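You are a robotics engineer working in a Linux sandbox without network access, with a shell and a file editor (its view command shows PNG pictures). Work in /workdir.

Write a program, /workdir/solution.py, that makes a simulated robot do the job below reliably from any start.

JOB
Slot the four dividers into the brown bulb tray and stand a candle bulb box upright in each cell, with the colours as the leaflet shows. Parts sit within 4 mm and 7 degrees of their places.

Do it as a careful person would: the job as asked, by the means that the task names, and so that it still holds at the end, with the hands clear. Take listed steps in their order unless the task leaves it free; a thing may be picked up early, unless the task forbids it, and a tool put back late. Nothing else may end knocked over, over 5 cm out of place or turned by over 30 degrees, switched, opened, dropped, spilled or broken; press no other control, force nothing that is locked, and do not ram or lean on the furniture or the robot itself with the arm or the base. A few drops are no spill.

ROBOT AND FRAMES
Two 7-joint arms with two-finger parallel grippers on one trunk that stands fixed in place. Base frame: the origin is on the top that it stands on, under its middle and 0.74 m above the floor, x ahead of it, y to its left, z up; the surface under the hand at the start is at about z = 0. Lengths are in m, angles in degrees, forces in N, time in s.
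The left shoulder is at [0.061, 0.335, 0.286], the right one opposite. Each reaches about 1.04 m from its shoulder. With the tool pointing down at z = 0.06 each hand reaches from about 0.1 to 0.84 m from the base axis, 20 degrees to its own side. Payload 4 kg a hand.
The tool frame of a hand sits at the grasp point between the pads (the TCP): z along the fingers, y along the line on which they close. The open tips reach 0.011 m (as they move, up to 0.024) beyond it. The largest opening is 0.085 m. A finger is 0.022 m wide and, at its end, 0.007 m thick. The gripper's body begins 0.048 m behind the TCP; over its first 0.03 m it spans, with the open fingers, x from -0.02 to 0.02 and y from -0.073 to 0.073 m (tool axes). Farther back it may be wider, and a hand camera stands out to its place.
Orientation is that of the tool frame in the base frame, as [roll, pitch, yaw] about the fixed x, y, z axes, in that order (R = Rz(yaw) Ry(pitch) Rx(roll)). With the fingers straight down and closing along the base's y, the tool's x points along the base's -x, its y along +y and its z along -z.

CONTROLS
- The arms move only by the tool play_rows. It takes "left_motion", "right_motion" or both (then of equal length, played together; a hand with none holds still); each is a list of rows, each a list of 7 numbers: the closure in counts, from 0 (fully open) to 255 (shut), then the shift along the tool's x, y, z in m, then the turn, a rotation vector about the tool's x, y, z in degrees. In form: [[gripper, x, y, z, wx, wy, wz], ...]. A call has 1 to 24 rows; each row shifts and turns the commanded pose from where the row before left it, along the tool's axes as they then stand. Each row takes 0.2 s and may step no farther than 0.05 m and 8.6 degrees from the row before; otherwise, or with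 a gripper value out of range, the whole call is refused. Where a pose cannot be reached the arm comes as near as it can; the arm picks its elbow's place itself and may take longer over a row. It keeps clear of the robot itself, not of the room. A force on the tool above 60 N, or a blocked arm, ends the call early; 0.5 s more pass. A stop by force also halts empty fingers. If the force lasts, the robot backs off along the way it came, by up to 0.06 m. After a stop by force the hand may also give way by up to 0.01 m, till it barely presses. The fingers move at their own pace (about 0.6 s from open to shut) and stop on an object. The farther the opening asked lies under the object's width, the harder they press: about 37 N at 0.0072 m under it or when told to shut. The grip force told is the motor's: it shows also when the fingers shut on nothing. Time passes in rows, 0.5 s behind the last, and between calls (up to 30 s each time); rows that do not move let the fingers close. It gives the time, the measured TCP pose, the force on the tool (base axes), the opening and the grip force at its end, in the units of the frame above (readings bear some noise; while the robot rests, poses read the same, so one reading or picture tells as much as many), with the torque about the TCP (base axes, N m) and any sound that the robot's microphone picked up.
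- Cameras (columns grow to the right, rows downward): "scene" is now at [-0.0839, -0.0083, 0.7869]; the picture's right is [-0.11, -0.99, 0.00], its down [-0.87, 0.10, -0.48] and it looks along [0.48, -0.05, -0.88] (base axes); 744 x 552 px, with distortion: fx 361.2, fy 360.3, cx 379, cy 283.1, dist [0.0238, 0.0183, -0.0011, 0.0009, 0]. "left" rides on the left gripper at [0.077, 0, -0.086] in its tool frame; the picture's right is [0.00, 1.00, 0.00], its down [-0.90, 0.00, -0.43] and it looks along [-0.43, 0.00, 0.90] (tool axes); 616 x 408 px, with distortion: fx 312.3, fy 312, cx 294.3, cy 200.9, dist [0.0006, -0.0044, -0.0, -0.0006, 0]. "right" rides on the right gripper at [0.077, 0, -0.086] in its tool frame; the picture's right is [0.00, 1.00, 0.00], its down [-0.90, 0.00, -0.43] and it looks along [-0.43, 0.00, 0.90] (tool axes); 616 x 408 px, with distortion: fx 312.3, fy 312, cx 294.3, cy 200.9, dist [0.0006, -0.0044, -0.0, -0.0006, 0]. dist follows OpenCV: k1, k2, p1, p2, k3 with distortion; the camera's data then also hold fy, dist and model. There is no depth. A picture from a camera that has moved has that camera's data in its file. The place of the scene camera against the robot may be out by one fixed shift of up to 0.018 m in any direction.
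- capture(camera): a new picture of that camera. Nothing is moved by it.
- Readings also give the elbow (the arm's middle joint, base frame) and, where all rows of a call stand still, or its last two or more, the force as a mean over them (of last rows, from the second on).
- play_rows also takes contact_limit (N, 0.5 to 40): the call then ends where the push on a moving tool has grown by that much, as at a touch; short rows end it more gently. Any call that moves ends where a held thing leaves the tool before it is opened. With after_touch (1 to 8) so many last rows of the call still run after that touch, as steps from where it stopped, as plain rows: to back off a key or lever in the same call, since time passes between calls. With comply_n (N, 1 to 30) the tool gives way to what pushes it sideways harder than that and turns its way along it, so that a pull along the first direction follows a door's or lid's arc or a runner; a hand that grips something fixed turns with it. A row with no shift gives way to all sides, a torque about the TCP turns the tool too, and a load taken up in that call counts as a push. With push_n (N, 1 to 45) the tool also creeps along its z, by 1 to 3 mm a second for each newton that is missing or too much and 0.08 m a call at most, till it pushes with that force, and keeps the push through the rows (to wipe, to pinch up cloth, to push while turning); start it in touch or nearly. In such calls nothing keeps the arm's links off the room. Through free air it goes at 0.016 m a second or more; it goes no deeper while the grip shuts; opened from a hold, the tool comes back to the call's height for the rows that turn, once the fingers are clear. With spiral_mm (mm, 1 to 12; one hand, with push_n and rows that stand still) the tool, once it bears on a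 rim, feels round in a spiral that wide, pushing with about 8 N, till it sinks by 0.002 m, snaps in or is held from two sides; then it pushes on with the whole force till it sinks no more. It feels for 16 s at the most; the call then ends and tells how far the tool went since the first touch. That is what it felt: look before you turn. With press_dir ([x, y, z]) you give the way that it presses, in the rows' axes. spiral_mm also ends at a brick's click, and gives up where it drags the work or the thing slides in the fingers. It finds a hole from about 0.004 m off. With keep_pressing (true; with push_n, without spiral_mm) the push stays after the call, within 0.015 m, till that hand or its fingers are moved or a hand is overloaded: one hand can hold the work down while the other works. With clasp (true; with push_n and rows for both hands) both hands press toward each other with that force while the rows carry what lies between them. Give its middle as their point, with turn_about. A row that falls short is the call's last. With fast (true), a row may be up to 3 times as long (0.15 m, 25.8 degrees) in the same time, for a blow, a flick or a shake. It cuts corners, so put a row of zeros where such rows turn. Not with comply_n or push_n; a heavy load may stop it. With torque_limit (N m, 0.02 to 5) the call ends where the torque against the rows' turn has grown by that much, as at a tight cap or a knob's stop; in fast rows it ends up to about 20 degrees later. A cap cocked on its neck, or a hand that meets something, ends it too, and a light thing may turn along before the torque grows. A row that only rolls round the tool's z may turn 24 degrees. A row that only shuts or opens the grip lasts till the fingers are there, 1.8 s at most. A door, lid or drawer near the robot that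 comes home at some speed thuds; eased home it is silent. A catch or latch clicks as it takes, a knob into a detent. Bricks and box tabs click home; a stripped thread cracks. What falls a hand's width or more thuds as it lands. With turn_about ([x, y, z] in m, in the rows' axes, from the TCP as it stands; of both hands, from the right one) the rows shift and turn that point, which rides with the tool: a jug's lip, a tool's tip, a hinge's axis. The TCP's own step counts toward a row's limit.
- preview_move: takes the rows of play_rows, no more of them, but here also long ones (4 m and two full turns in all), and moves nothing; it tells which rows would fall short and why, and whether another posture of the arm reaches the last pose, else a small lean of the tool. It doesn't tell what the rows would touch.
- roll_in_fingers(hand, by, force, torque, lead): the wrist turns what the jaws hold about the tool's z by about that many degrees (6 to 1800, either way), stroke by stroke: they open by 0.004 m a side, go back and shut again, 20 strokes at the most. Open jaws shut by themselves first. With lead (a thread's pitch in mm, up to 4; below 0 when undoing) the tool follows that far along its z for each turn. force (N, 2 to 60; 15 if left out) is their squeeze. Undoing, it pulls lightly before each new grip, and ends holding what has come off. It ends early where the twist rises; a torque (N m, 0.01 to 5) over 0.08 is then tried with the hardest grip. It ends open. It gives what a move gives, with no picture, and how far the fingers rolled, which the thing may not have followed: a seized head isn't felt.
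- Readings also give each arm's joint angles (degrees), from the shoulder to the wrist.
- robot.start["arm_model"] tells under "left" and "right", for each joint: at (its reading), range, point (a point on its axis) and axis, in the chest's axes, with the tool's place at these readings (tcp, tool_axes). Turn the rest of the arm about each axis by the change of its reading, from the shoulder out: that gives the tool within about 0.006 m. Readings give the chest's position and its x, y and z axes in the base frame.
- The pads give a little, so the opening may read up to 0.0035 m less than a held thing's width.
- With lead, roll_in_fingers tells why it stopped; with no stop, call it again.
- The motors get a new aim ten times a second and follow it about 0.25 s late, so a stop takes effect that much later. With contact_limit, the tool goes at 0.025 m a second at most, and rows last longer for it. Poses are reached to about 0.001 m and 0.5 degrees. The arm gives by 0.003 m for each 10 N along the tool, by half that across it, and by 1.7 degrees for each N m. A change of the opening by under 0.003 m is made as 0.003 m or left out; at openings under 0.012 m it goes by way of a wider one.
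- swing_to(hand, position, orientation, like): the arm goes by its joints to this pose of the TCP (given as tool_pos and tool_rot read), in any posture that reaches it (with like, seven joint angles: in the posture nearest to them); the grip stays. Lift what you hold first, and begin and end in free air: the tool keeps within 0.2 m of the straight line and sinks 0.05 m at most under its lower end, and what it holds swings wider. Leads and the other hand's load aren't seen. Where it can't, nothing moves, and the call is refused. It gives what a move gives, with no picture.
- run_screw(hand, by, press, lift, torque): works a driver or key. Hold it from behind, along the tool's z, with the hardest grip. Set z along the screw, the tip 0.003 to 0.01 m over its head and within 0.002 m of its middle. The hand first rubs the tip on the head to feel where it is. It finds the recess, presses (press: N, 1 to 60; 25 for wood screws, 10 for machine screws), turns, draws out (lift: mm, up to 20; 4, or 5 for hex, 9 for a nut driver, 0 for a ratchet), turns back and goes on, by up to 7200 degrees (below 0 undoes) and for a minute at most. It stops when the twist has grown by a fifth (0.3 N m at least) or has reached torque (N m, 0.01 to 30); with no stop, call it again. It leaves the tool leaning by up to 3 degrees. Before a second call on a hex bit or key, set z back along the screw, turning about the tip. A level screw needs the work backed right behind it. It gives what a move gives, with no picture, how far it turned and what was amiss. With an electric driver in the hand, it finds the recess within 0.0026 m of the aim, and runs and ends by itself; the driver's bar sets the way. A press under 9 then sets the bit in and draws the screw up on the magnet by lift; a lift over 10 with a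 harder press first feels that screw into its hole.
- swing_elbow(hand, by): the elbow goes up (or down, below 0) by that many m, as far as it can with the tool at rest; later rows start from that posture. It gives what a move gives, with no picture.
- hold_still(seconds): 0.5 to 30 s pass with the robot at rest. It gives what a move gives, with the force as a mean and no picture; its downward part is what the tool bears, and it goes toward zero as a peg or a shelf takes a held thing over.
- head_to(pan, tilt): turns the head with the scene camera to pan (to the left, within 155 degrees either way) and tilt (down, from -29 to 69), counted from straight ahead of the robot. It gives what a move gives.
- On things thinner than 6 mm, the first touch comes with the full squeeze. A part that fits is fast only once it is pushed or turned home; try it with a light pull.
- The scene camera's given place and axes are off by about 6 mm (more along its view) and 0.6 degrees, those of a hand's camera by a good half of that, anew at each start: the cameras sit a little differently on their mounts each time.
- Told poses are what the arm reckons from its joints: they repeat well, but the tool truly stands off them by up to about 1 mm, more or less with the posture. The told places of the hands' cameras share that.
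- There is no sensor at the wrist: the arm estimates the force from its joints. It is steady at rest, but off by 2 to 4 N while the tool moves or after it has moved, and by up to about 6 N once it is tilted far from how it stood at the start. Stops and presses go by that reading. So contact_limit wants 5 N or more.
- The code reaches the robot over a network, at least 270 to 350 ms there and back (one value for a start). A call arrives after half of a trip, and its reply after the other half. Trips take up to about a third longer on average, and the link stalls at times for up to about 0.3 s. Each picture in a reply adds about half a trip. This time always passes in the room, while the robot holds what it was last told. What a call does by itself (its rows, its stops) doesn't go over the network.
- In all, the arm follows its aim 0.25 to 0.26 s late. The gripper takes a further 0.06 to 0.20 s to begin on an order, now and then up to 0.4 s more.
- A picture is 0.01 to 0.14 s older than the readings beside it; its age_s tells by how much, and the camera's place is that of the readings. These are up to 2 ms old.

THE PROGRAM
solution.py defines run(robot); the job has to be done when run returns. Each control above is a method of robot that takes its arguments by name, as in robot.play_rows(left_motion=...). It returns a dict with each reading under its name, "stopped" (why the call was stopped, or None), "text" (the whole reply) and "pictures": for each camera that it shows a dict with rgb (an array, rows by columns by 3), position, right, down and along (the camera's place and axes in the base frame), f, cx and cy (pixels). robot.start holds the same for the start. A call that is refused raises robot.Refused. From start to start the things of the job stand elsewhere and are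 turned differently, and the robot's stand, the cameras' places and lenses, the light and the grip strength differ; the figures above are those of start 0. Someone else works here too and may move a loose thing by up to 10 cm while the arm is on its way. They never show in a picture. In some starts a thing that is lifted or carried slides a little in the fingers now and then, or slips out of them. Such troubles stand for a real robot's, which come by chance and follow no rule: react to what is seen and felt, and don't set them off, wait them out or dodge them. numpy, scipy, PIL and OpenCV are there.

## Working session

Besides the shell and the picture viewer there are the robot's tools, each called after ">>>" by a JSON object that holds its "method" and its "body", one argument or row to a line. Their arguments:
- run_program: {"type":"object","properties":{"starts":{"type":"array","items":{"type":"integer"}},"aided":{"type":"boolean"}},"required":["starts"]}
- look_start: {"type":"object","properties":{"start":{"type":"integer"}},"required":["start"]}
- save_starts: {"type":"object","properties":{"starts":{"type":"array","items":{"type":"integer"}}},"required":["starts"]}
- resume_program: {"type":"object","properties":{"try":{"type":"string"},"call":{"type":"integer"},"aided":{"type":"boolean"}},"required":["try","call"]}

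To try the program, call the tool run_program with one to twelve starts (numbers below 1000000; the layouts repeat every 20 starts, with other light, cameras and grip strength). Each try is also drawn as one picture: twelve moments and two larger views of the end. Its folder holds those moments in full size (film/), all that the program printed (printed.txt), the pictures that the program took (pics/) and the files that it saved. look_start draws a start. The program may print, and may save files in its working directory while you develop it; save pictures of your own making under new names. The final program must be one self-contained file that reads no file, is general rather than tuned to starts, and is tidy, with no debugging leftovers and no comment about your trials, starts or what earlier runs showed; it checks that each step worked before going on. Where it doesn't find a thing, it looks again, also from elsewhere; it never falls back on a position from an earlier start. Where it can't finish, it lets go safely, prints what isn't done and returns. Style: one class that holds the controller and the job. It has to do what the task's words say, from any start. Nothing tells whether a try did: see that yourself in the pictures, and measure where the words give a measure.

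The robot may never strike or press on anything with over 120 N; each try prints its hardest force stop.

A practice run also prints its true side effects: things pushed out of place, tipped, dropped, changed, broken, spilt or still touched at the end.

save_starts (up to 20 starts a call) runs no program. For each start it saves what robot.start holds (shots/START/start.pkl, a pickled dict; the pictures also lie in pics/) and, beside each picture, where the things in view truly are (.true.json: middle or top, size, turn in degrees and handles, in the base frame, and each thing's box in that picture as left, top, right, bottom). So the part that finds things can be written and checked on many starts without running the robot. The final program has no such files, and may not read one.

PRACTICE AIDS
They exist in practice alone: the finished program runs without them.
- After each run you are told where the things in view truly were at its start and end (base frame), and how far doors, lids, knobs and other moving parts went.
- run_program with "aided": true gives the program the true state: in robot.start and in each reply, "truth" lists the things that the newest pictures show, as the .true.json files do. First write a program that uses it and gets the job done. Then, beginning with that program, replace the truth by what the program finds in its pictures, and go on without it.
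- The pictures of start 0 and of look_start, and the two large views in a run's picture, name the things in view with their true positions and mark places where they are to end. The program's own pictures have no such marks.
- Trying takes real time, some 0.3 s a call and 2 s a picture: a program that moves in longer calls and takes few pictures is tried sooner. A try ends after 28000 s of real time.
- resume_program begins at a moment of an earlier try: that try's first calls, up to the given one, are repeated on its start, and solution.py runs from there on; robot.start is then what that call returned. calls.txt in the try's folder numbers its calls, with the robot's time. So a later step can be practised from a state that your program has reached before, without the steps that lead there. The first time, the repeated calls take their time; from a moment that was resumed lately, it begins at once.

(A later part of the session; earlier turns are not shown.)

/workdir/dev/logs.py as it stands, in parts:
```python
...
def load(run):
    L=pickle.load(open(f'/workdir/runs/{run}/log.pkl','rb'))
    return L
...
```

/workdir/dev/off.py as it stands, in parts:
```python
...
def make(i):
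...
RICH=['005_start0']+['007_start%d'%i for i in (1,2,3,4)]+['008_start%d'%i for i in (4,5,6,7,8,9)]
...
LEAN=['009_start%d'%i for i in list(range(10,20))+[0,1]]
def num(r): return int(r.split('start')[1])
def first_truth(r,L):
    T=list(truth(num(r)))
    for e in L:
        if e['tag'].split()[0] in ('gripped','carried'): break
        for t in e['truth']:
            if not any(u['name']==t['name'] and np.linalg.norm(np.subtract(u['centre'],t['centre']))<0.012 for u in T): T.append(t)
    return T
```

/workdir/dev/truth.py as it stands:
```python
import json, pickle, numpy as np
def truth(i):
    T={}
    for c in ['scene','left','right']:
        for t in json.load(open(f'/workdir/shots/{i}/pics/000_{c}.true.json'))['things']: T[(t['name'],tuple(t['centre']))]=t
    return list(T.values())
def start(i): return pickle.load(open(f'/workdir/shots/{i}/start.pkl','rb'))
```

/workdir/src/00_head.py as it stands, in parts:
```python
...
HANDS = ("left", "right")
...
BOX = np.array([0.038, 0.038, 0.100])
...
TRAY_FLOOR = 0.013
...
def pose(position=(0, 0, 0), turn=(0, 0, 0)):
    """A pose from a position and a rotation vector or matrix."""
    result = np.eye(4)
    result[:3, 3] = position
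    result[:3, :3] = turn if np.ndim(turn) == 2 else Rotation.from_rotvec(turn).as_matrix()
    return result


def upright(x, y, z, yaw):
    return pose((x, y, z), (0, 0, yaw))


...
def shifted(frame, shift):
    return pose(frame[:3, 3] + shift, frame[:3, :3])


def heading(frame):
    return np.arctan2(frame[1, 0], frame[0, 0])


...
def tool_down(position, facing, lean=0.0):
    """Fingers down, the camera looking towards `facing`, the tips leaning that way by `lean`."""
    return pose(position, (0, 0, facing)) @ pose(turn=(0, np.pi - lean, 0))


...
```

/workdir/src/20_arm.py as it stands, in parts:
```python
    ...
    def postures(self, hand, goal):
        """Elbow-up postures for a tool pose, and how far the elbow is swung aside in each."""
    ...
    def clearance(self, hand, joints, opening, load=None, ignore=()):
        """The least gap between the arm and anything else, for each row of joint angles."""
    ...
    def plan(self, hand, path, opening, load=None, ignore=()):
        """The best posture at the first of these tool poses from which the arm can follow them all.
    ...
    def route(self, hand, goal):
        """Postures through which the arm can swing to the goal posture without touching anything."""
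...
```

```bash
cd /workdir/dev && sed -n 98,108p aided3.py; cat q5.py; echo; cat q6.py; echo; cat q8.py; cd ..; cat > dev/p1.py <<'E'
exec(open('/workdir/dev/off.py').read())
def full(i):
    s=make(i)
    for r in RICH+LEAN:
        if num(r)==i:
            T=first_truth(r,logs.load(r)); s.boxes=[Record(kind=t['name'].split()[0],pose=upright(*t['centre'],np.radians(t['yaw'])),size=BOX) for t in T if 'bulb box' in t['name']]; break
    return s
if __name__=='__main__':
    s=full(13)
    for h in HANDS:
      for a in (0,np.pi):
        for l in (0,15,-15,25,-25):
            G=s.tray@upright(0,0,TRAY_FLOOR+0.029,a+np.pi/2)@tool_down((0,0,0.024),0,np.radians(l))@pose((0,0,-0.0085))
            p=s.plan(h,[shifted(G,[0,0,0.115]),G],0.003,ignore=['tray']); J,sw=s.postures(h,G)
            print(h,round(a),l,None if p is None else round(p.cost,2),len(J),s.clearance(h,J,0.003,None,['tray']).max().round(3) if len(J) else '')
    for i,xy in ((12,(-0.03,-0.27)),(9,(-0.07,-0.163))):
        s=full(i); b=min(s.boxes,key=lambda b:np.linalg.norm(b.pose[:2,3]-xy)); print(i,b.pose[:3,3],np.degrees(heading(b.pose)))
        for h in HANDS:
            for l in (0,12,24,32,40,50,60,70,-12,-24,-32,-40,-50,-60):
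                for k in range(4):
                    G=b.pose@tool_down((0,0,0.034),k*np.pi/2,np.radians(l))@pose((0,0,-0.0118))
                    for d in ([0,0,0.1],-0.09*G[:3,2]+[0,0,0.04]):
                        p=s.plan(h,[shifted(G,d),G],0.056,ignore=[b])
                        if p: print(h,l,k,np.round(d,2),round(p.cost,2),round(p.gap,3),s.route(h,p.joints) is not None,np.degrees(p.joints).round())
E
python3 dev/p1.py
```

```text
        s.update(s.robot.start['truth'])
        for h in HANDS:
            t=s.tool(h); s.move(h,shifted(t,[0,0,max(0.01,0.37-t[2,3])]))
        for h in HANDS: s.park(h)
        s.readings=s.robot.head_to(pan=70,tilt=45); s.snap('scene','left side'); s.readings=s.robot.head_to(pan=-15,tilt=62); s.snap('scene','scene')
        for h in ('right','left'):
            for x,y,z,f,l in [(0,0,0.26,0,0),(0,0,0.15,0,0),(0,0,0.16,-90,0),(0,0,0.15,180,0),(0,0,0.16,90,0),(0,0,0.2,90,20)]:
                try: s.go(h,s.tray@tool_down((x,y,z),np.radians(f),np.radians(l))); s.snap(h,'cal')
                except Trouble as e: print(e)
            if h=='right':
                for T in [s.leaflet@tool_down((-0.1,-0.13,0.24),0,0.3),tool_down((0.3,-0.2,0.36),0.0),tool_down((0.33,-0.3,0.36),-1.57),tool_down((0.3,-0.33,0.36),-2.6),tool_down((0.28,-0.1,0.36),3.14)]:
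exec(open('dev/off.py').read())
import pickle
D=[]
for r in RICH:
    L=logs.load(r); i=int(r.split('start')[1]); s=blank(i); T=tpose(truth(i),'brown bulb tray')[0]
    for h in HANDS:
        V=[replay(s,e) for e in L if e['tag']=='cal' and e['cam']==h]
        F=[fit([v],MOUNTED_TRAY_SHAPE,T,[.004,.004,.004,.01,.01,.012]) for v in V]
        print(r,h,[(round(float(f.support),2),f.count) for f in F])
        obs=[]
        for f,v in zip(F,V):
            for p in f.parts: obs.append(Record(carrier=v.carrier,lens=v.lens,points=p.points,pixels=p.pixels,normals=p.normals,weights=p.weights,index=p.index))
        D.append((r,h,T,obs))
pickle.dump(D,open('v/cal.pkl','wb'))

exec(open('dev/off.py').read())
import pickle
D=pickle.load(open('v/cal.pkl','rb'))
out=[]
for r,h,T,obs in D:
    def res(x):
        M=CAMERA_MOUNT@pose(x[:3],x[3:6]); o=[]
        for p in obs:
            P=p.points.copy(); b=P[:,2]<0.03
            P[b]=apply(upright(x[9],x[10],0,x[11]),P[b]*[1+x[12]/BOARD[0],1+x[13]/BOARD[1],1]); P[~b]=P[~b]*[1+x[14]/0.088,1+x[15]/0.176,1]
            v=Record(pose=p.carrier@M,lens=p.lens)
            o.append(np.sum((project(v,apply(T@upright(x[6],x[7],0,x[8]),P))-p.pixels)*p.normals,1)*np.sqrt(p.weights))
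        return np.concatenate(o+[x[:6]/np.array([.004]*3+[.007]*3)])
    z=optimize.least_squares(res,np.zeros(16),loss='soft_l1',f_scale=0.7,x_scale=0.001)
    y=z.x*np.array([1e3]*3+[57.3]*3+[1e3,1e3,57.3]*2+[1e3]*4); out.append(y); print(r,h[0],y,np.std(z.fun).round(2))
print(np.median(out,0)); print(np.std(out,0))

exec(open('dev/off.py').read())
import pickle
D=pickle.load(open('v/cal.pkl','rb'))
def cal(T,obs):
    def res(x):
        M=CAMERA_MOUNT@pose(x[:3],x[3:6]); o=[]
        for p in obs:
            P=p.points.copy(); b=P[:,2]<0.03
            P[~b]=apply(upright(x[9],x[10],0,x[11]),P[~b]*[1,1+x[12]/0.176,1])
            v=Record(pose=p.carrier@M,lens=p.lens)
            o.append(np.sum((project(v,apply(T@upright(x[6],x[7],0,x[8]),P))-p.pixels)*p.normals,1)*np.sqrt(p.weights))
        return np.concatenate(o+[x[:6]/np.array([.004]*3+[.007]*3)])
    z=optimize.least_squares(res,np.zeros(13),loss='cauchy',f_scale=0.7,x_scale=0.001); return z.x,np.std(z.fun)
M={}
for r,h,T,obs in D:
    x,sd=cal(T,obs); print(r,h[0],x*np.array([1e3]*3+[57.3]*3+[1e3,1e3,57.3]*2+[1e3]),sd.round(2)); M[r,h]=CAMERA_MOUNT@pose(x[:3],x[3:6])
pickle.dump(M,open('v/mounts.pkl','wb'))
left 0 0 None 9 0.005
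left 0 15 None 9 -0.047
left 0 -15 0.44 9 0.026
left 0 25 None 0 
left 0 -25 0.29 9 0.027
left 3 0 None 9 0.005
left 3 15 0.54 9 0.026
left 3 -15 None 9 -0.048
left 3 25 0.5 9 0.027
left 3 -25 None 0 
right 0 0 0.24 9 0.027
right 0 15 0.24 9 0.03
right 0 -15 0.25 9 0.026
right 0 25 0.25 9 0.031
right 0 -25 0.25 9 0.027
right 3 0 0.48 9 0.027
right 3 15 0.46 9 0.026
right 3 -15 0.49 9 0.03
right 3 25 0.43 9 0.027
right 3 -25 0.5 9 0.031
12 [-0.03 -0.27  0.05] -173.0
left 40 2 [0.  0.  0.1] 2.34 0.002 False [127.  68.  54.  34. -10. 101.  76.]
left 50 2 [0.  0.  0.1] 2.38 0.001 False [126.  74.  52.  24.  -2. 109.  74.]
left -40 0 [0.  0.  0.1] 2.43 0.002 False [ 127.   68.   54.   34.  -10.  101. -104.]
left -50 0 [0.  0.  0.1] 2.49 0.001 False [ 126.   74.   52.   24.   -2.  109. -106.]
right 32 2 [0.  0.  0.1] 2.06 0.001 False [149.  10. -25. 132.  11.  71.   5.]
right 32 2 [-0.05 -0.01  0.12] 0.66 0.024 False [152.  14. -26. 123.  11.  77.   3.]
right 40 2 [0.  0.  0.1] 1.95 0.002 False [156.  18. -21. 128.  12.  75.   1.]
right 40 2 [-0.06 -0.01  0.11] 0.56 0.025 False [159.  23. -21. 118.  12.  81.  -1.]
right 50 2 [0.  0.  0.1] 1.92 0.002 False [161.  27. -18. 125.  13.  80.  -2.]
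right 50 2 [-0.07 -0.01  0.1 ] 0.56 0.025 False [164.  33. -18. 112.  12.  87.  -3.]
right 60 2 [0.  0.  0.1] 1.97 0.002 False [155.  39. -30. 121.  16.  87. -13.]
right 60 2 [-0.08 -0.01  0.09] 0.65 0.025 False [159.  46. -28. 106.  16.  95. -13.]
right 70 2 [0.  0.  0.1] 1.91 0.003 False [158.  47. -26. 117.  16.  92. -14.]
right 70 2 [-0.08 -0.01  0.07] 0.71 0.022 False [163.  56. -25. 100.  16. 100. -13.]
right -32 0 [0.  0.  0.1] 2.28 0.001 False [114.  26. -74. 131.  22.  77. 161.]
right -32 0 [-0.05 -0.01  0.12] 2.16 0.002 False [121.  29. -71. 122.  22.  83. 160.]
right -40 0 [0.  0.  0.1] 2.17 0.002 False [126.  31. -64. 128.  22.  82. 158.]
right -40 0 [-0.06 -0.01  0.11] 0.91 0.016 False [133.  36. -61. 117.  22.  88. 157.]
right -50 0 [0.  0.  0.1] 2.15 0.002 False [136.  39. -55. 124.  21.  87. 156.]
right -50 0 [-0.07 -0.01  0.1 ] 0.79 0.025 False [143.  44. -52. 112.  22.  93. 155.]
right -60 0 [0.  0.  0.1] 2.11 0.002 False [143.  46. -48. 120.  20.  92. 154.]
right -60 0 [-0.08 -0.01  0.09] 0.8 0.025 False [149.  53. -46. 106.  21.  99. 154.]
9 [-0.07 -0.16  0.05] 37.0
left 0 0 [0.  0.  0.1] 1.23 0.011 True [ 71.  50. -69.  82.  47.  79.   2.]
left 0 0 [-0.   -0.    0.13] 1.41 0.01 True [ 71.  49. -70.  78.  45.  83.   4.]
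left 0 1 [0.  0.  0.1] 1.36 0.011 True [ 71.  50. -69.  82.  47.  79. -88.]
left 0 1 [ 0.   -0.    0.13] 1.54 0.01 True [ 71.  49. -70.  78.  45.  83. -86.]
left 0 3 [0.  0.  0.1] 1.14 0.011 True [ 71.  50. -69.  82.  47.  79.  92.]
left 0 3 [-0.    0.    0.13] 1.32 0.01 True [ 71.  49. -70.  78.  45.  83.  94.]
left 12 0 [0.  0.  0.1] 1.77 0.007 False [ 82.  54. -63.  69.  48.  94.   4.]
left 12 0 [-0.01 -0.01  0.13] 1.76 0.007 False [137.  51.  65.  65. -34.  93.  61.]
left 24 0 [0.  0.  0.1] 0.84 0.033 False [135.  57.  60.  59. -27.  99.  57.]
left 24 0 [-0.03 -0.02  0.12] 1.06 0.017 False [131.  60.  58.  45. -29. 107.  52.]
left 24 3 [0.  0.  0.1] 1.65 0.009 False [163.  47.  79. 101. -38.  52. 156.]
left 24 3 [-0.02  0.03  0.12] 0.97 0.019 False [165.  35.  66. 102. -16.  48. 135.]
left 32 0 [0.  0.  0.1] 0.96 0.024 False [132.  62.  57.  49. -22. 107.  53.]
left 32 2 [0.  0.  0.1] 1.64 0.004 True [ 96.  23.  10. 111. -52.  39. -85.]
left 32 3 [0.  0.  0.1] 0.81 0.027 False [162.  37.  60. 106.  -7.  36. 125.]
left 32 3 [-0.03  0.04  0.12] 0.76 0.018 False [152.  25.  31. 106.  26.  44.  91.]
left 40 3 [0.  0.  0.1] 0.61 0.04 False [163.  36.  53. 110.  16.  31. 100.]
left 40 3 [-0.03  0.05  0.11] 0.64 0.018 False [141.  26.   8. 110.  50.  50.  63.]
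left 50 3 [0.  0.  0.1] 0.41 0.026 False [131.  32.  -3. 112.  71.  55.  46.]
left 50 3 [-0.04  0.06  0.1 ] 0.47 0.023 False [139.  32.  -6. 113.  66.  61.  41.]
left 60 3 [0.  0.  0.1] 0.38 0.029 False [137.  37.  -1. 115.  80.  62.  32.]
left 60 3 [-0.05  0.06  0.09] 0.42 0.026 False [145.  39.  -5. 115.  73.  69.  28.]
left 70 3 [0.  0.  0.1] 0.52 0.02 False [140.  44.  -1. 116.  85.  71.  22.]
left 70 3 [-0.05  0.07  0.07] 0.55 0.018 False [149.  49.  -5. 114.  76.  77.  17.]
left -12 0 [0.  0.  0.1] 1.12 0.014 True [ 60.  49. -74.  93.  48.  64.   2.]
left -12 0 [0.01 0.01 0.13] 1.17 0.012 True [ 56.  46. -77.  93.  45.  67.   4.]
left -12 2 [0.  0.  0.1] 2.14 0.005 False [ 138.   51.   65.   72.  -35.   88. -116.]
left -12 2 [-0.01 -0.01  0.13] 1.92 0.007 False [ 137.   51.   65.   65.  -34.   93. -119.]
left -24 0 [0.  0.  0.1] 1.97 0.003 True [ 53.  40. -65. 103.  34.  41.  15.]
left -24 0 [0.03 0.02 0.12] 1.96 0.003 True [ 44.  38. -71. 105.  31.  43.  19.]
left -24 1 [0.  0.  0.1] 1.59 0.009 False [163.  47.  79. 101. -38.  52. -24.]
left -24 1 [-0.02  0.03  0.12] 1.0 0.019 False [165.  35.  66. 102. -16.  48. -45.]
left -24 2 [0.  0.  0.1] 1.01 0.033 False [ 135.   57.   60.   59.  -27.   99. -123.]
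left -24 2 [-0.03 -0.02  0.12] 1.25 0.017 False [ 131.   60.   58.   45.  -29.  107. -128.]
left -32 0 [0.  0.  0.1] 1.3 0.006 True [ 86.  23.  -4. 111. -45.  35.  89.]
left -32 0 [0.04 0.03 0.12] 1.29 0.006 True [ 79.  19.  -4. 114. -44.  39.  93.]
left -32 1 [0.  0.  0.1] 0.85 0.027 False [162.  37.  60. 106.  -7.  36. -55.]
left -32 1 [-0.03  0.04  0.12] 0.87 0.018 False [152.  25.  31. 106.  26.  44. -89.]
left -32 2 [0.  0.  0.1] 1.15 0.024 False [ 132.   62.   57.   49.  -22.  107. -127.]
left -40 0 [0.  0.  0.1] 0.84 0.01 True [ 87.  24.   4. 117. -68.  38. 114.]
left -40 0 [0.05 0.03 0.11] 1.26 0.006 True [ 81.  20.   6. 121. -65.  43. 119.]
left -40 1 [0.  0.  0.1] 0.69 0.04 False [163.  36.  53. 110.  16.  31. -80.]
left -40 1 [-0.03  0.05  0.11] 0.8 0.018 False [ 141.   26.    8.  110.   50.   50. -117.]
left -50 0 [0.  0.  0.1] 1.48 0.006 True [ 91.  27.  16. 123. -89.  51. 139.]
left -50 1 [0.  0.  0.1] 0.61 0.026 False [ 131.   32.   -3.  112.   71.   55. -134.]
left -50 1 [-0.04  0.06  0.1 ] 0.66 0.023 False [ 139.   32.   -6.  113.   66.   61. -139.]
left -60 0 [0.  0.  0.1] 2.13 0.005 False [  30.   59.  -70.  125. -144.    3. -144.]
left -60 1 [0.  0.  0.1] 0.83 0.029 False [ 137.   37.   -1.  115.   80.   62. -148.]
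left -60 1 [-0.05  0.06  0.09] 0.88 0.026 False [ 145.   39.   -5.  115.   73.   69. -153.]
right 12 0 [0.  0.  0.1] 0.55 0.059 True [104.  -1. -40. 132.  14.  53.  65.]
right 12 0 [-0.01 -0.01  0.13] 0.55 0.059 False [107.  -4. -40. 128.  10.  60.  65.]
right 12 2 [0.  0.  0.1] 0.93 0.031 True [ 18.   5. -94. 132.  -8.  52. -69.]
right 12 2 [0.01 0.01 0.13] 1.11 0.02 True [   4.   10. -107.  128.   -3.   59.  -73.]
right 12 3 [0.  0.  0.1] 0.44 0.024 False [127.   6.   0. 125.  -0.  61.  -0.]
right 12 3 [-0.01  0.01  0.13] 0.63 0.012 False [127.   5.   0. 119.  -0.  67.  -0.]
right 24 0 [0.  0.  0.1] 0.4 0.067 False [156.   5.  -4. 132.  24.  59.  43.]
right 24 0 [-0.03 -0.02  0.12] 0.4 0.069 False [160.   5.  -6. 126.  21.  66.  40.]
right 24 2 [0.  0.  0.1] 1.88 0.003 True [ 99.   4.   4. 132. -24.  59. -43.]
right 24 2 [0.03 0.02 0.12] 2.0 0.002 True [ 95.   4.   6. 127. -21.  66. -40.]
right 24 3 [0.  0.  0.1] 1.13 0.009 False [146.  16.  23. 118.  -4.  71.   7.]
right 24 3 [-0.02  0.03  0.12] 0.83 0.013 False [160.  20.  43. 110. -10.  79.  15.]
right 32 0 [0.  0.  0.1] 0.31 0.068 True [144.  12. -26. 130.  31.  66.  28.]
right 32 0 [-0.04 -0.03  0.12] 0.31 0.071 False [149.  14. -28. 123.  27.  73.  24.]
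right 32 2 [0.  0.  0.1] 1.62 0.004 True [ 91.  10.   3. 131. -28.  64. -33.]
right 32 3 [0.  0.  0.1] 0.7 0.014 False [142.  22.  19. 113.  -5.  78.   7.]
right 32 3 [-0.03  0.04  0.12] 0.67 0.016 False [141.  26.  19. 103.  -5.  85.   8.]
right 40 0 [0.  0.  0.1] 0.32 0.07 False [154.  18. -22. 128.  33.  72.  19.]
right 40 0 [-0.05 -0.03  0.11] 0.33 0.071 False [160.  22. -24. 120.  29.  78.  16.]
right 40 3 [0.  0.  0.1] 0.54 0.032 False [151.  31.  33. 109.  -9.  85.  16.]
right 40 3 [-0.03  0.05  0.11] 0.62 0.018 False [138.  34.  17.  96.  -5.  91.   8.]
right 50 0 [0.  0.  0.1] 0.4 0.068 False [162.  27. -18. 126.  35.  78.  12.]
right 50 0 [-0.06 -0.04  0.1 ] 0.43 0.068 False [-156.   32.   29.  118.   18.   74.   32.]
right 50 3 [0.  0.  0.1] 0.52 0.033 False [146.  38.  29. 103.  -8.  93.  16.]
right 50 3 [-0.04  0.06  0.1 ] 0.56 0.023 False [136.  43.  14.  88.  -5. 100.   8.]
right 60 0 [0.  0.  0.1] 0.43 0.045 False [158.  38. -30. 123.  38.  88.  -1.]
right 60 0 [-0.06 -0.05  0.09] 0.43 0.045 False [-156.   42.   25.  113.   18.   79.   28.]
right 60 3 [0.  0.  0.1] 0.46 0.029 False [136.  44.  13.  97.  -4.  99.   8.]
right 60 3 [-0.05  0.06  0.09] 0.5 0.026 False [134.  53.  13.  80.  -5. 108.   8.]
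right 70 0 [0.  0.  0.1] 0.7 0.022 False [-159.   45.   26.  122.   25.   75.   25.]
right 70 0 [-0.07 -0.05  0.07] 0.7 0.022 False [-157.   52.   22.  108.   19.   84.   25.]
right 70 3 [0.  0.  0.1] 0.6 0.02 False [134.  52.  12.  93.  -3. 106.   8.]
right -12 0 [0.  0.  0.1] 0.72 0.035 True [ 18.   5. -94. 132.  -8.  52. 110.]
right -12 0 [0.01 0.01 0.13] 0.89 0.024 False [   4.   10. -107.  128.   -3.   59.  107.]
right -12 1 [0.  0.  0.1] 1.01 0.011 False [ 64.  27. -84. 124.  24.  67. 145.]
right -12 1 [-0.01  0.01  0.13] 1.01 0.011 False [ 64.  26. -85. 118.  22.  73. 147.]
right -12 2 [0.  0.  0.1] 0.76 0.059 True [ 104.   -1.  -40.  132.   14.   53. -115.]
right -12 2 [-0.01 -0.01  0.13] 0.76 0.059 False [ 106.   -4.  -40.  128.   10.   60. -115.]
right -24 0 [0.  0.  0.1] 1.77 0.003 True [ 99.   4.   4. 132. -24.  59. 137.]
right -24 0 [0.03 0.02 0.12] 1.76 0.003 True [ 95.   4.   6. 127. -21.  66. 140.]
right -24 2 [0.  0.  0.1] 0.57 0.067 False [ 156.    5.   -4.  132.   24.   59. -137.]
right -24 2 [-0.03 -0.02  0.12] 0.57 0.069 False [ 160.    5.   -6.  126.   21.   66. -140.]
right -32 0 [0.  0.  0.1] 1.28 0.007 True [ 71.  11. -20. 131. -25.  61. 142.]
right -32 0 [0.04 0.03 0.12] 1.27 0.007 True [ 67.  12. -17. 124. -21.  68. 145.]
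right -32 1 [0.  0.  0.1] 1.22 0.02 False [ 155.   25.   38.  113.   -9.   79. -165.]
right -32 1 [-0.03  0.04  0.12] 1.19 0.018 False [ 166.   35.   59.  104.  -17.   89. -151.]
right -32 2 [0.  0.  0.1] 0.58 0.068 False [ 163.   10.   -3.  130.   28.   64. -147.]
right -32 2 [-0.04 -0.03  0.12] 0.61 0.071 False [ 168.   12.   -6.  124.   24.   71. -150.]
right -40 0 [0.  0.  0.1] 0.9 0.01 True [ 68.  17. -18. 129. -27.  65. 149.]
right -40 0 [0.05 0.03 0.11] 1.32 0.006 True [ 64.  20. -14. 121. -22.  72. 151.]
right -40 1 [0.  0.  0.1] 0.77 0.04 False [ 164.   37.   55.  109.  -15.   88. -151.]
right -40 1 [-0.03  0.05  0.11] 1.1 0.018 False [ 159.   42.   53.   97.  -17.   96. -152.]
right -40 2 [0.  0.  0.1] 0.6 0.07 False [-157.   19.   39.  130.   23.   62. -141.]
right -40 2 [-0.05 -0.03  0.11] 0.6 0.071 False [-154.   22.   35.  122.   17.   69. -143.]
right -50 0 [0.  0.  0.1] 1.43 0.006 True [ 53.  29. -33. 127. -23.  65. 146.]
right -50 1 [0.  0.  0.1] 0.9 0.032 False [ 158.   44.   49.  103.  -14.   95. -152.]
right -50 1 [-0.04  0.06  0.1 ] 1.04 0.023 False [ 153.   50.   47.   89.  -16.  104. -153.]
right -50 2 [0.  0.  0.1] 0.61 0.071 False [-158.   27.   33.  128.   24.   66. -147.]
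right -50 2 [-0.06 -0.04  0.1 ] 0.61 0.071 False [-156.   32.   29.  118.   18.   74. -148.]
right -60 0 [0.  0.  0.1] 1.48 0.005 True [ 53.  38. -29. 124. -24.  69. 151.]
right -60 1 [0.  0.  0.1] 0.94 0.029 False [ 154.   51.   44.   98.  -12.  102. -152.]
right -60 1 [-0.05  0.06  0.09] 1.12 0.026 False [ 141.   54.   25.   80.   -9.  109. -165.]
right -60 2 [0.  0.  0.1] 0.62 0.071 False [-159.   36.   29.  125.   25.   70. -151.]
right -60 2 [-0.06 -0.05  0.09] 0.62 0.071 False [-156.   42.   25.  113.   18.   79. -152.]
```

```bash
cd /workdir && python3 - <<'E'
import pickle,numpy as np
np.set_printoptions(suppress=True,linewidth=200,precision=2)
E,bad=pickle.load(open('v/boxes.pkl','rb'))
for k,x in E.items():
    x=np.array(x); print(k,len(x),'doubt pct',np.percentile(x[:,6],[10,50,90,99]))
    for lo,hi in((0,.5),(.5,1),(1,2),(2,4),(4,99)):
        m=(x[:,6]>=lo)&(x[:,6]<hi)
        if m.any(): print('    ',lo,hi,m.sum(),np.percentile(np.hypot(x[m,0],x[m,1]),[50,90,100]),np.percentile(abs(x[m,2]),[50,90,100]))
for b in bad:
    if b[0]=='FALSE': print(*b)
print(sum(b[0]=='miss' for b in bad))
E
grep -h "TROUBLE\|FALLEN\|SHIFTED" runs/00[5-9]*/printed.txt | cut -c1-260 | head -40
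python3 - <<'E'
import pickle
s=pickle.load(open('/workdir/shots/0/start.pkl','rb')); print(s['arm_model']['right']['range']); print([k for k in s])
E
```

```text
scene 172 doubt pct [1.51 1.97 2.63 4.68]
     1 2 92 [ 2.24  4.56 11.11] [1.37 2.73 9.56]
     2 4 76 [ 2.2   7.13 18.24] [ 1.95  5.87 12.46]
     4 99 4 [ 3.1  11.61 15.11] [2.75 5.36 5.98]
survey 285 doubt pct [0.73 1.06 1.54 3.43]
     0 0.5 1 [0.69 0.69 0.69] [0.16 0.16 0.16]
     0.5 1 118 [0.96 1.93 4.28] [0.4  1.12 2.09]
     1 2 153 [1.08 2.4  3.99] [0.45 1.18 2.46]
     2 4 11 [1.53 2.27 2.47] [0.77 1.77 5.92]
     4 99 2 [0.55 0.58 0.58] [1.   1.09 1.11]
hover 107 doubt pct [0.61 0.82 2.13 3.33]
     0 0.5 4 [0.52 0.82 0.87] [0.27 0.47 0.5 ]
     0.5 1 68 [0.83 1.48 2.54] [0.32 0.86 1.52]
     1 2 23 [1.05 2.36 3.12] [0.54 1.58 5.22]
     2 4 12 [ 2.69 21.94 23.87] [ 1.75 23.8  30.33]
near 52 doubt pct [0.53 0.79 1.52 3.66]
     0 0.5 5 [0.52 0.98 1.04] [0.46 0.56 0.58]
     0.5 1 33 [0.88 1.59 3.13] [0.3  0.85 4.01]
     1 2 12 [1.06 1.89 7.99] [ 0.75  1.21 33.45]
     2 4 1 [10.62 10.62 10.62] [26.55 26.55 26.55]
     4 99 1 [8.39 8.39 8.39] [37.95 37.95 37.95]
target 153 doubt pct [0.41 0.51 0.63 0.78]
     0 0.5 70 [0.73 1.33 1.58] [0.23 0.61 0.93]
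     0.5 1 82 [0.7  1.31 2.01] [0.23 0.71 1.14]
     1 2 1 [0.12 0.12 0.12] [0.6 0.6 0.6]
FALSE 009_start15 0 scene blue [ 0.54 -0.25] [ 0.5   0.69  0.79 13.04]
8
TROUBLE gone at hover e: 0.1
TROUBLE gone at hover ce: 0.0
TROUBLE no grasp ce: 0.0
TROUBLE no grasp ce: 0.2
TROUBLE gone at hover .1
TROUBLE gone at hover 0
TROUBLE the right arm stopped: stopped (right hand): the held thing left the tool; the commanded pose is now the measured one 0.8, 63.4, -52.5]
TROUBLE blocked ([], 335.6)
TROUBLE no grasp ([], 154.1)
TROUBLE no grasp ([], 156.6)
TROUBLE no grasp ([], 158.9)
TROUBLE no grasp ([], 161.1)
TROUBLE no grasp ([], 163.5)
TROUBLE no grasp ([], 165.8)
TROUBLE no grasp ([], 168.1)
TROUBLE no grasp ([], 170.4)
TROUBLE no grasp ([], 172.7)
TROUBLE blocked ([], 425.4)
TROUBLE fell short ([], 615.2)
FALLEN {'name': 'short divider', 'centre': [0.286, 0.165, 0.028], 'size': [0.082, 0.003, 0.058], 'yaw': -58.0, 'tilt': 90, 'foot_top_z': [0.026, 0.029]}
TROUBLE stopped in row 6 (left hand): the held thing left the tool; the commanded pose is now the measured one ([], 251.2)
TROUBLE blocked ([], 494.4)
TROUBLE fell short ([], 589.0)
TROUBLE fell short ([], 515.9)
TROUBLE no clear way for the right arm ([], 573.5)
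TROUBLE no clear way for the right arm ([], 576.4)
TROUBLE no clear way for the right arm ([], 579.2)
TROUBLE no clear way for the right arm ([], 582.1)
TROUBLE no clear way for the right arm ([], 585.0)
TROUBLE no clear way for the right arm ([], 587.9)
TROUBLE no clear way for the right arm ([], 590.8)
TROUBLE no clear way for the right arm ([], 593.7)
long short short short 0 0, 0 1, 0 2, 0 3, 0 3, 1 0, TROUBLE no grasp ([], 305.0) [0.263 0.11  0.179]
1 0, TROUBLE no grasp ([], 316.5) [ 0.33 -0.33  0.38]
1 0, TROUBLE no grasp ([], 324.4) [ 0.33 -0.33  0.38]
1 0, TROUBLE no grasp ([], 332.1) [ 0.33 -0.33  0.38]
long TROUBLE no place ([], 43.2) [0.286 0.082 0.197]
long short short short 0 0, 0 1, 0 2, 0 3, 1 0, 1 0, 1 2, 1 1, 1 1, 1 3, TROUBLE stopped in row 15 (right hand): the force on the tool changed by as much as was asked; the commanded pose now  ([], 461.5) [0.303 0.077 0.172]
long TROUBLE stopped in row 5 (left hand): the held thing left the tool; the commanded pose is now the measured one ([], 29.9) [0.42  0.186 0.156]
short short short TROUBLE stopped in row 6 (left hand): the held thing left the tool; the commanded pose is now the measured one (['heard: thud'], 106.8) [0.257 0.32  0.197]
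[[-175.0, 175.0], [-126.0, 126.0], [-175.0, 175.0], [2.0, 145.0], [-175.0, 175.0], [-117.0, 117.0], [-175.0, 175.0]]
['stopped', 'text', 'clock', 'left_tool_pos', 'left_tool_rot', 'left_ft_force', 'left_moment', 'left_grip_width', 'left_grasp_force', 'left_joint angles', 'left_elbow', 'right_tool_pos', 'right_tool_rot', 'right_ft_force', 'right_moment', 'right_grip_width', 'right_grasp_force', 'right_joint angles', 'right_elbow', 'chest position', 'chest axes', 'head pan, tilt', 'pictures', 'arm_model']
```

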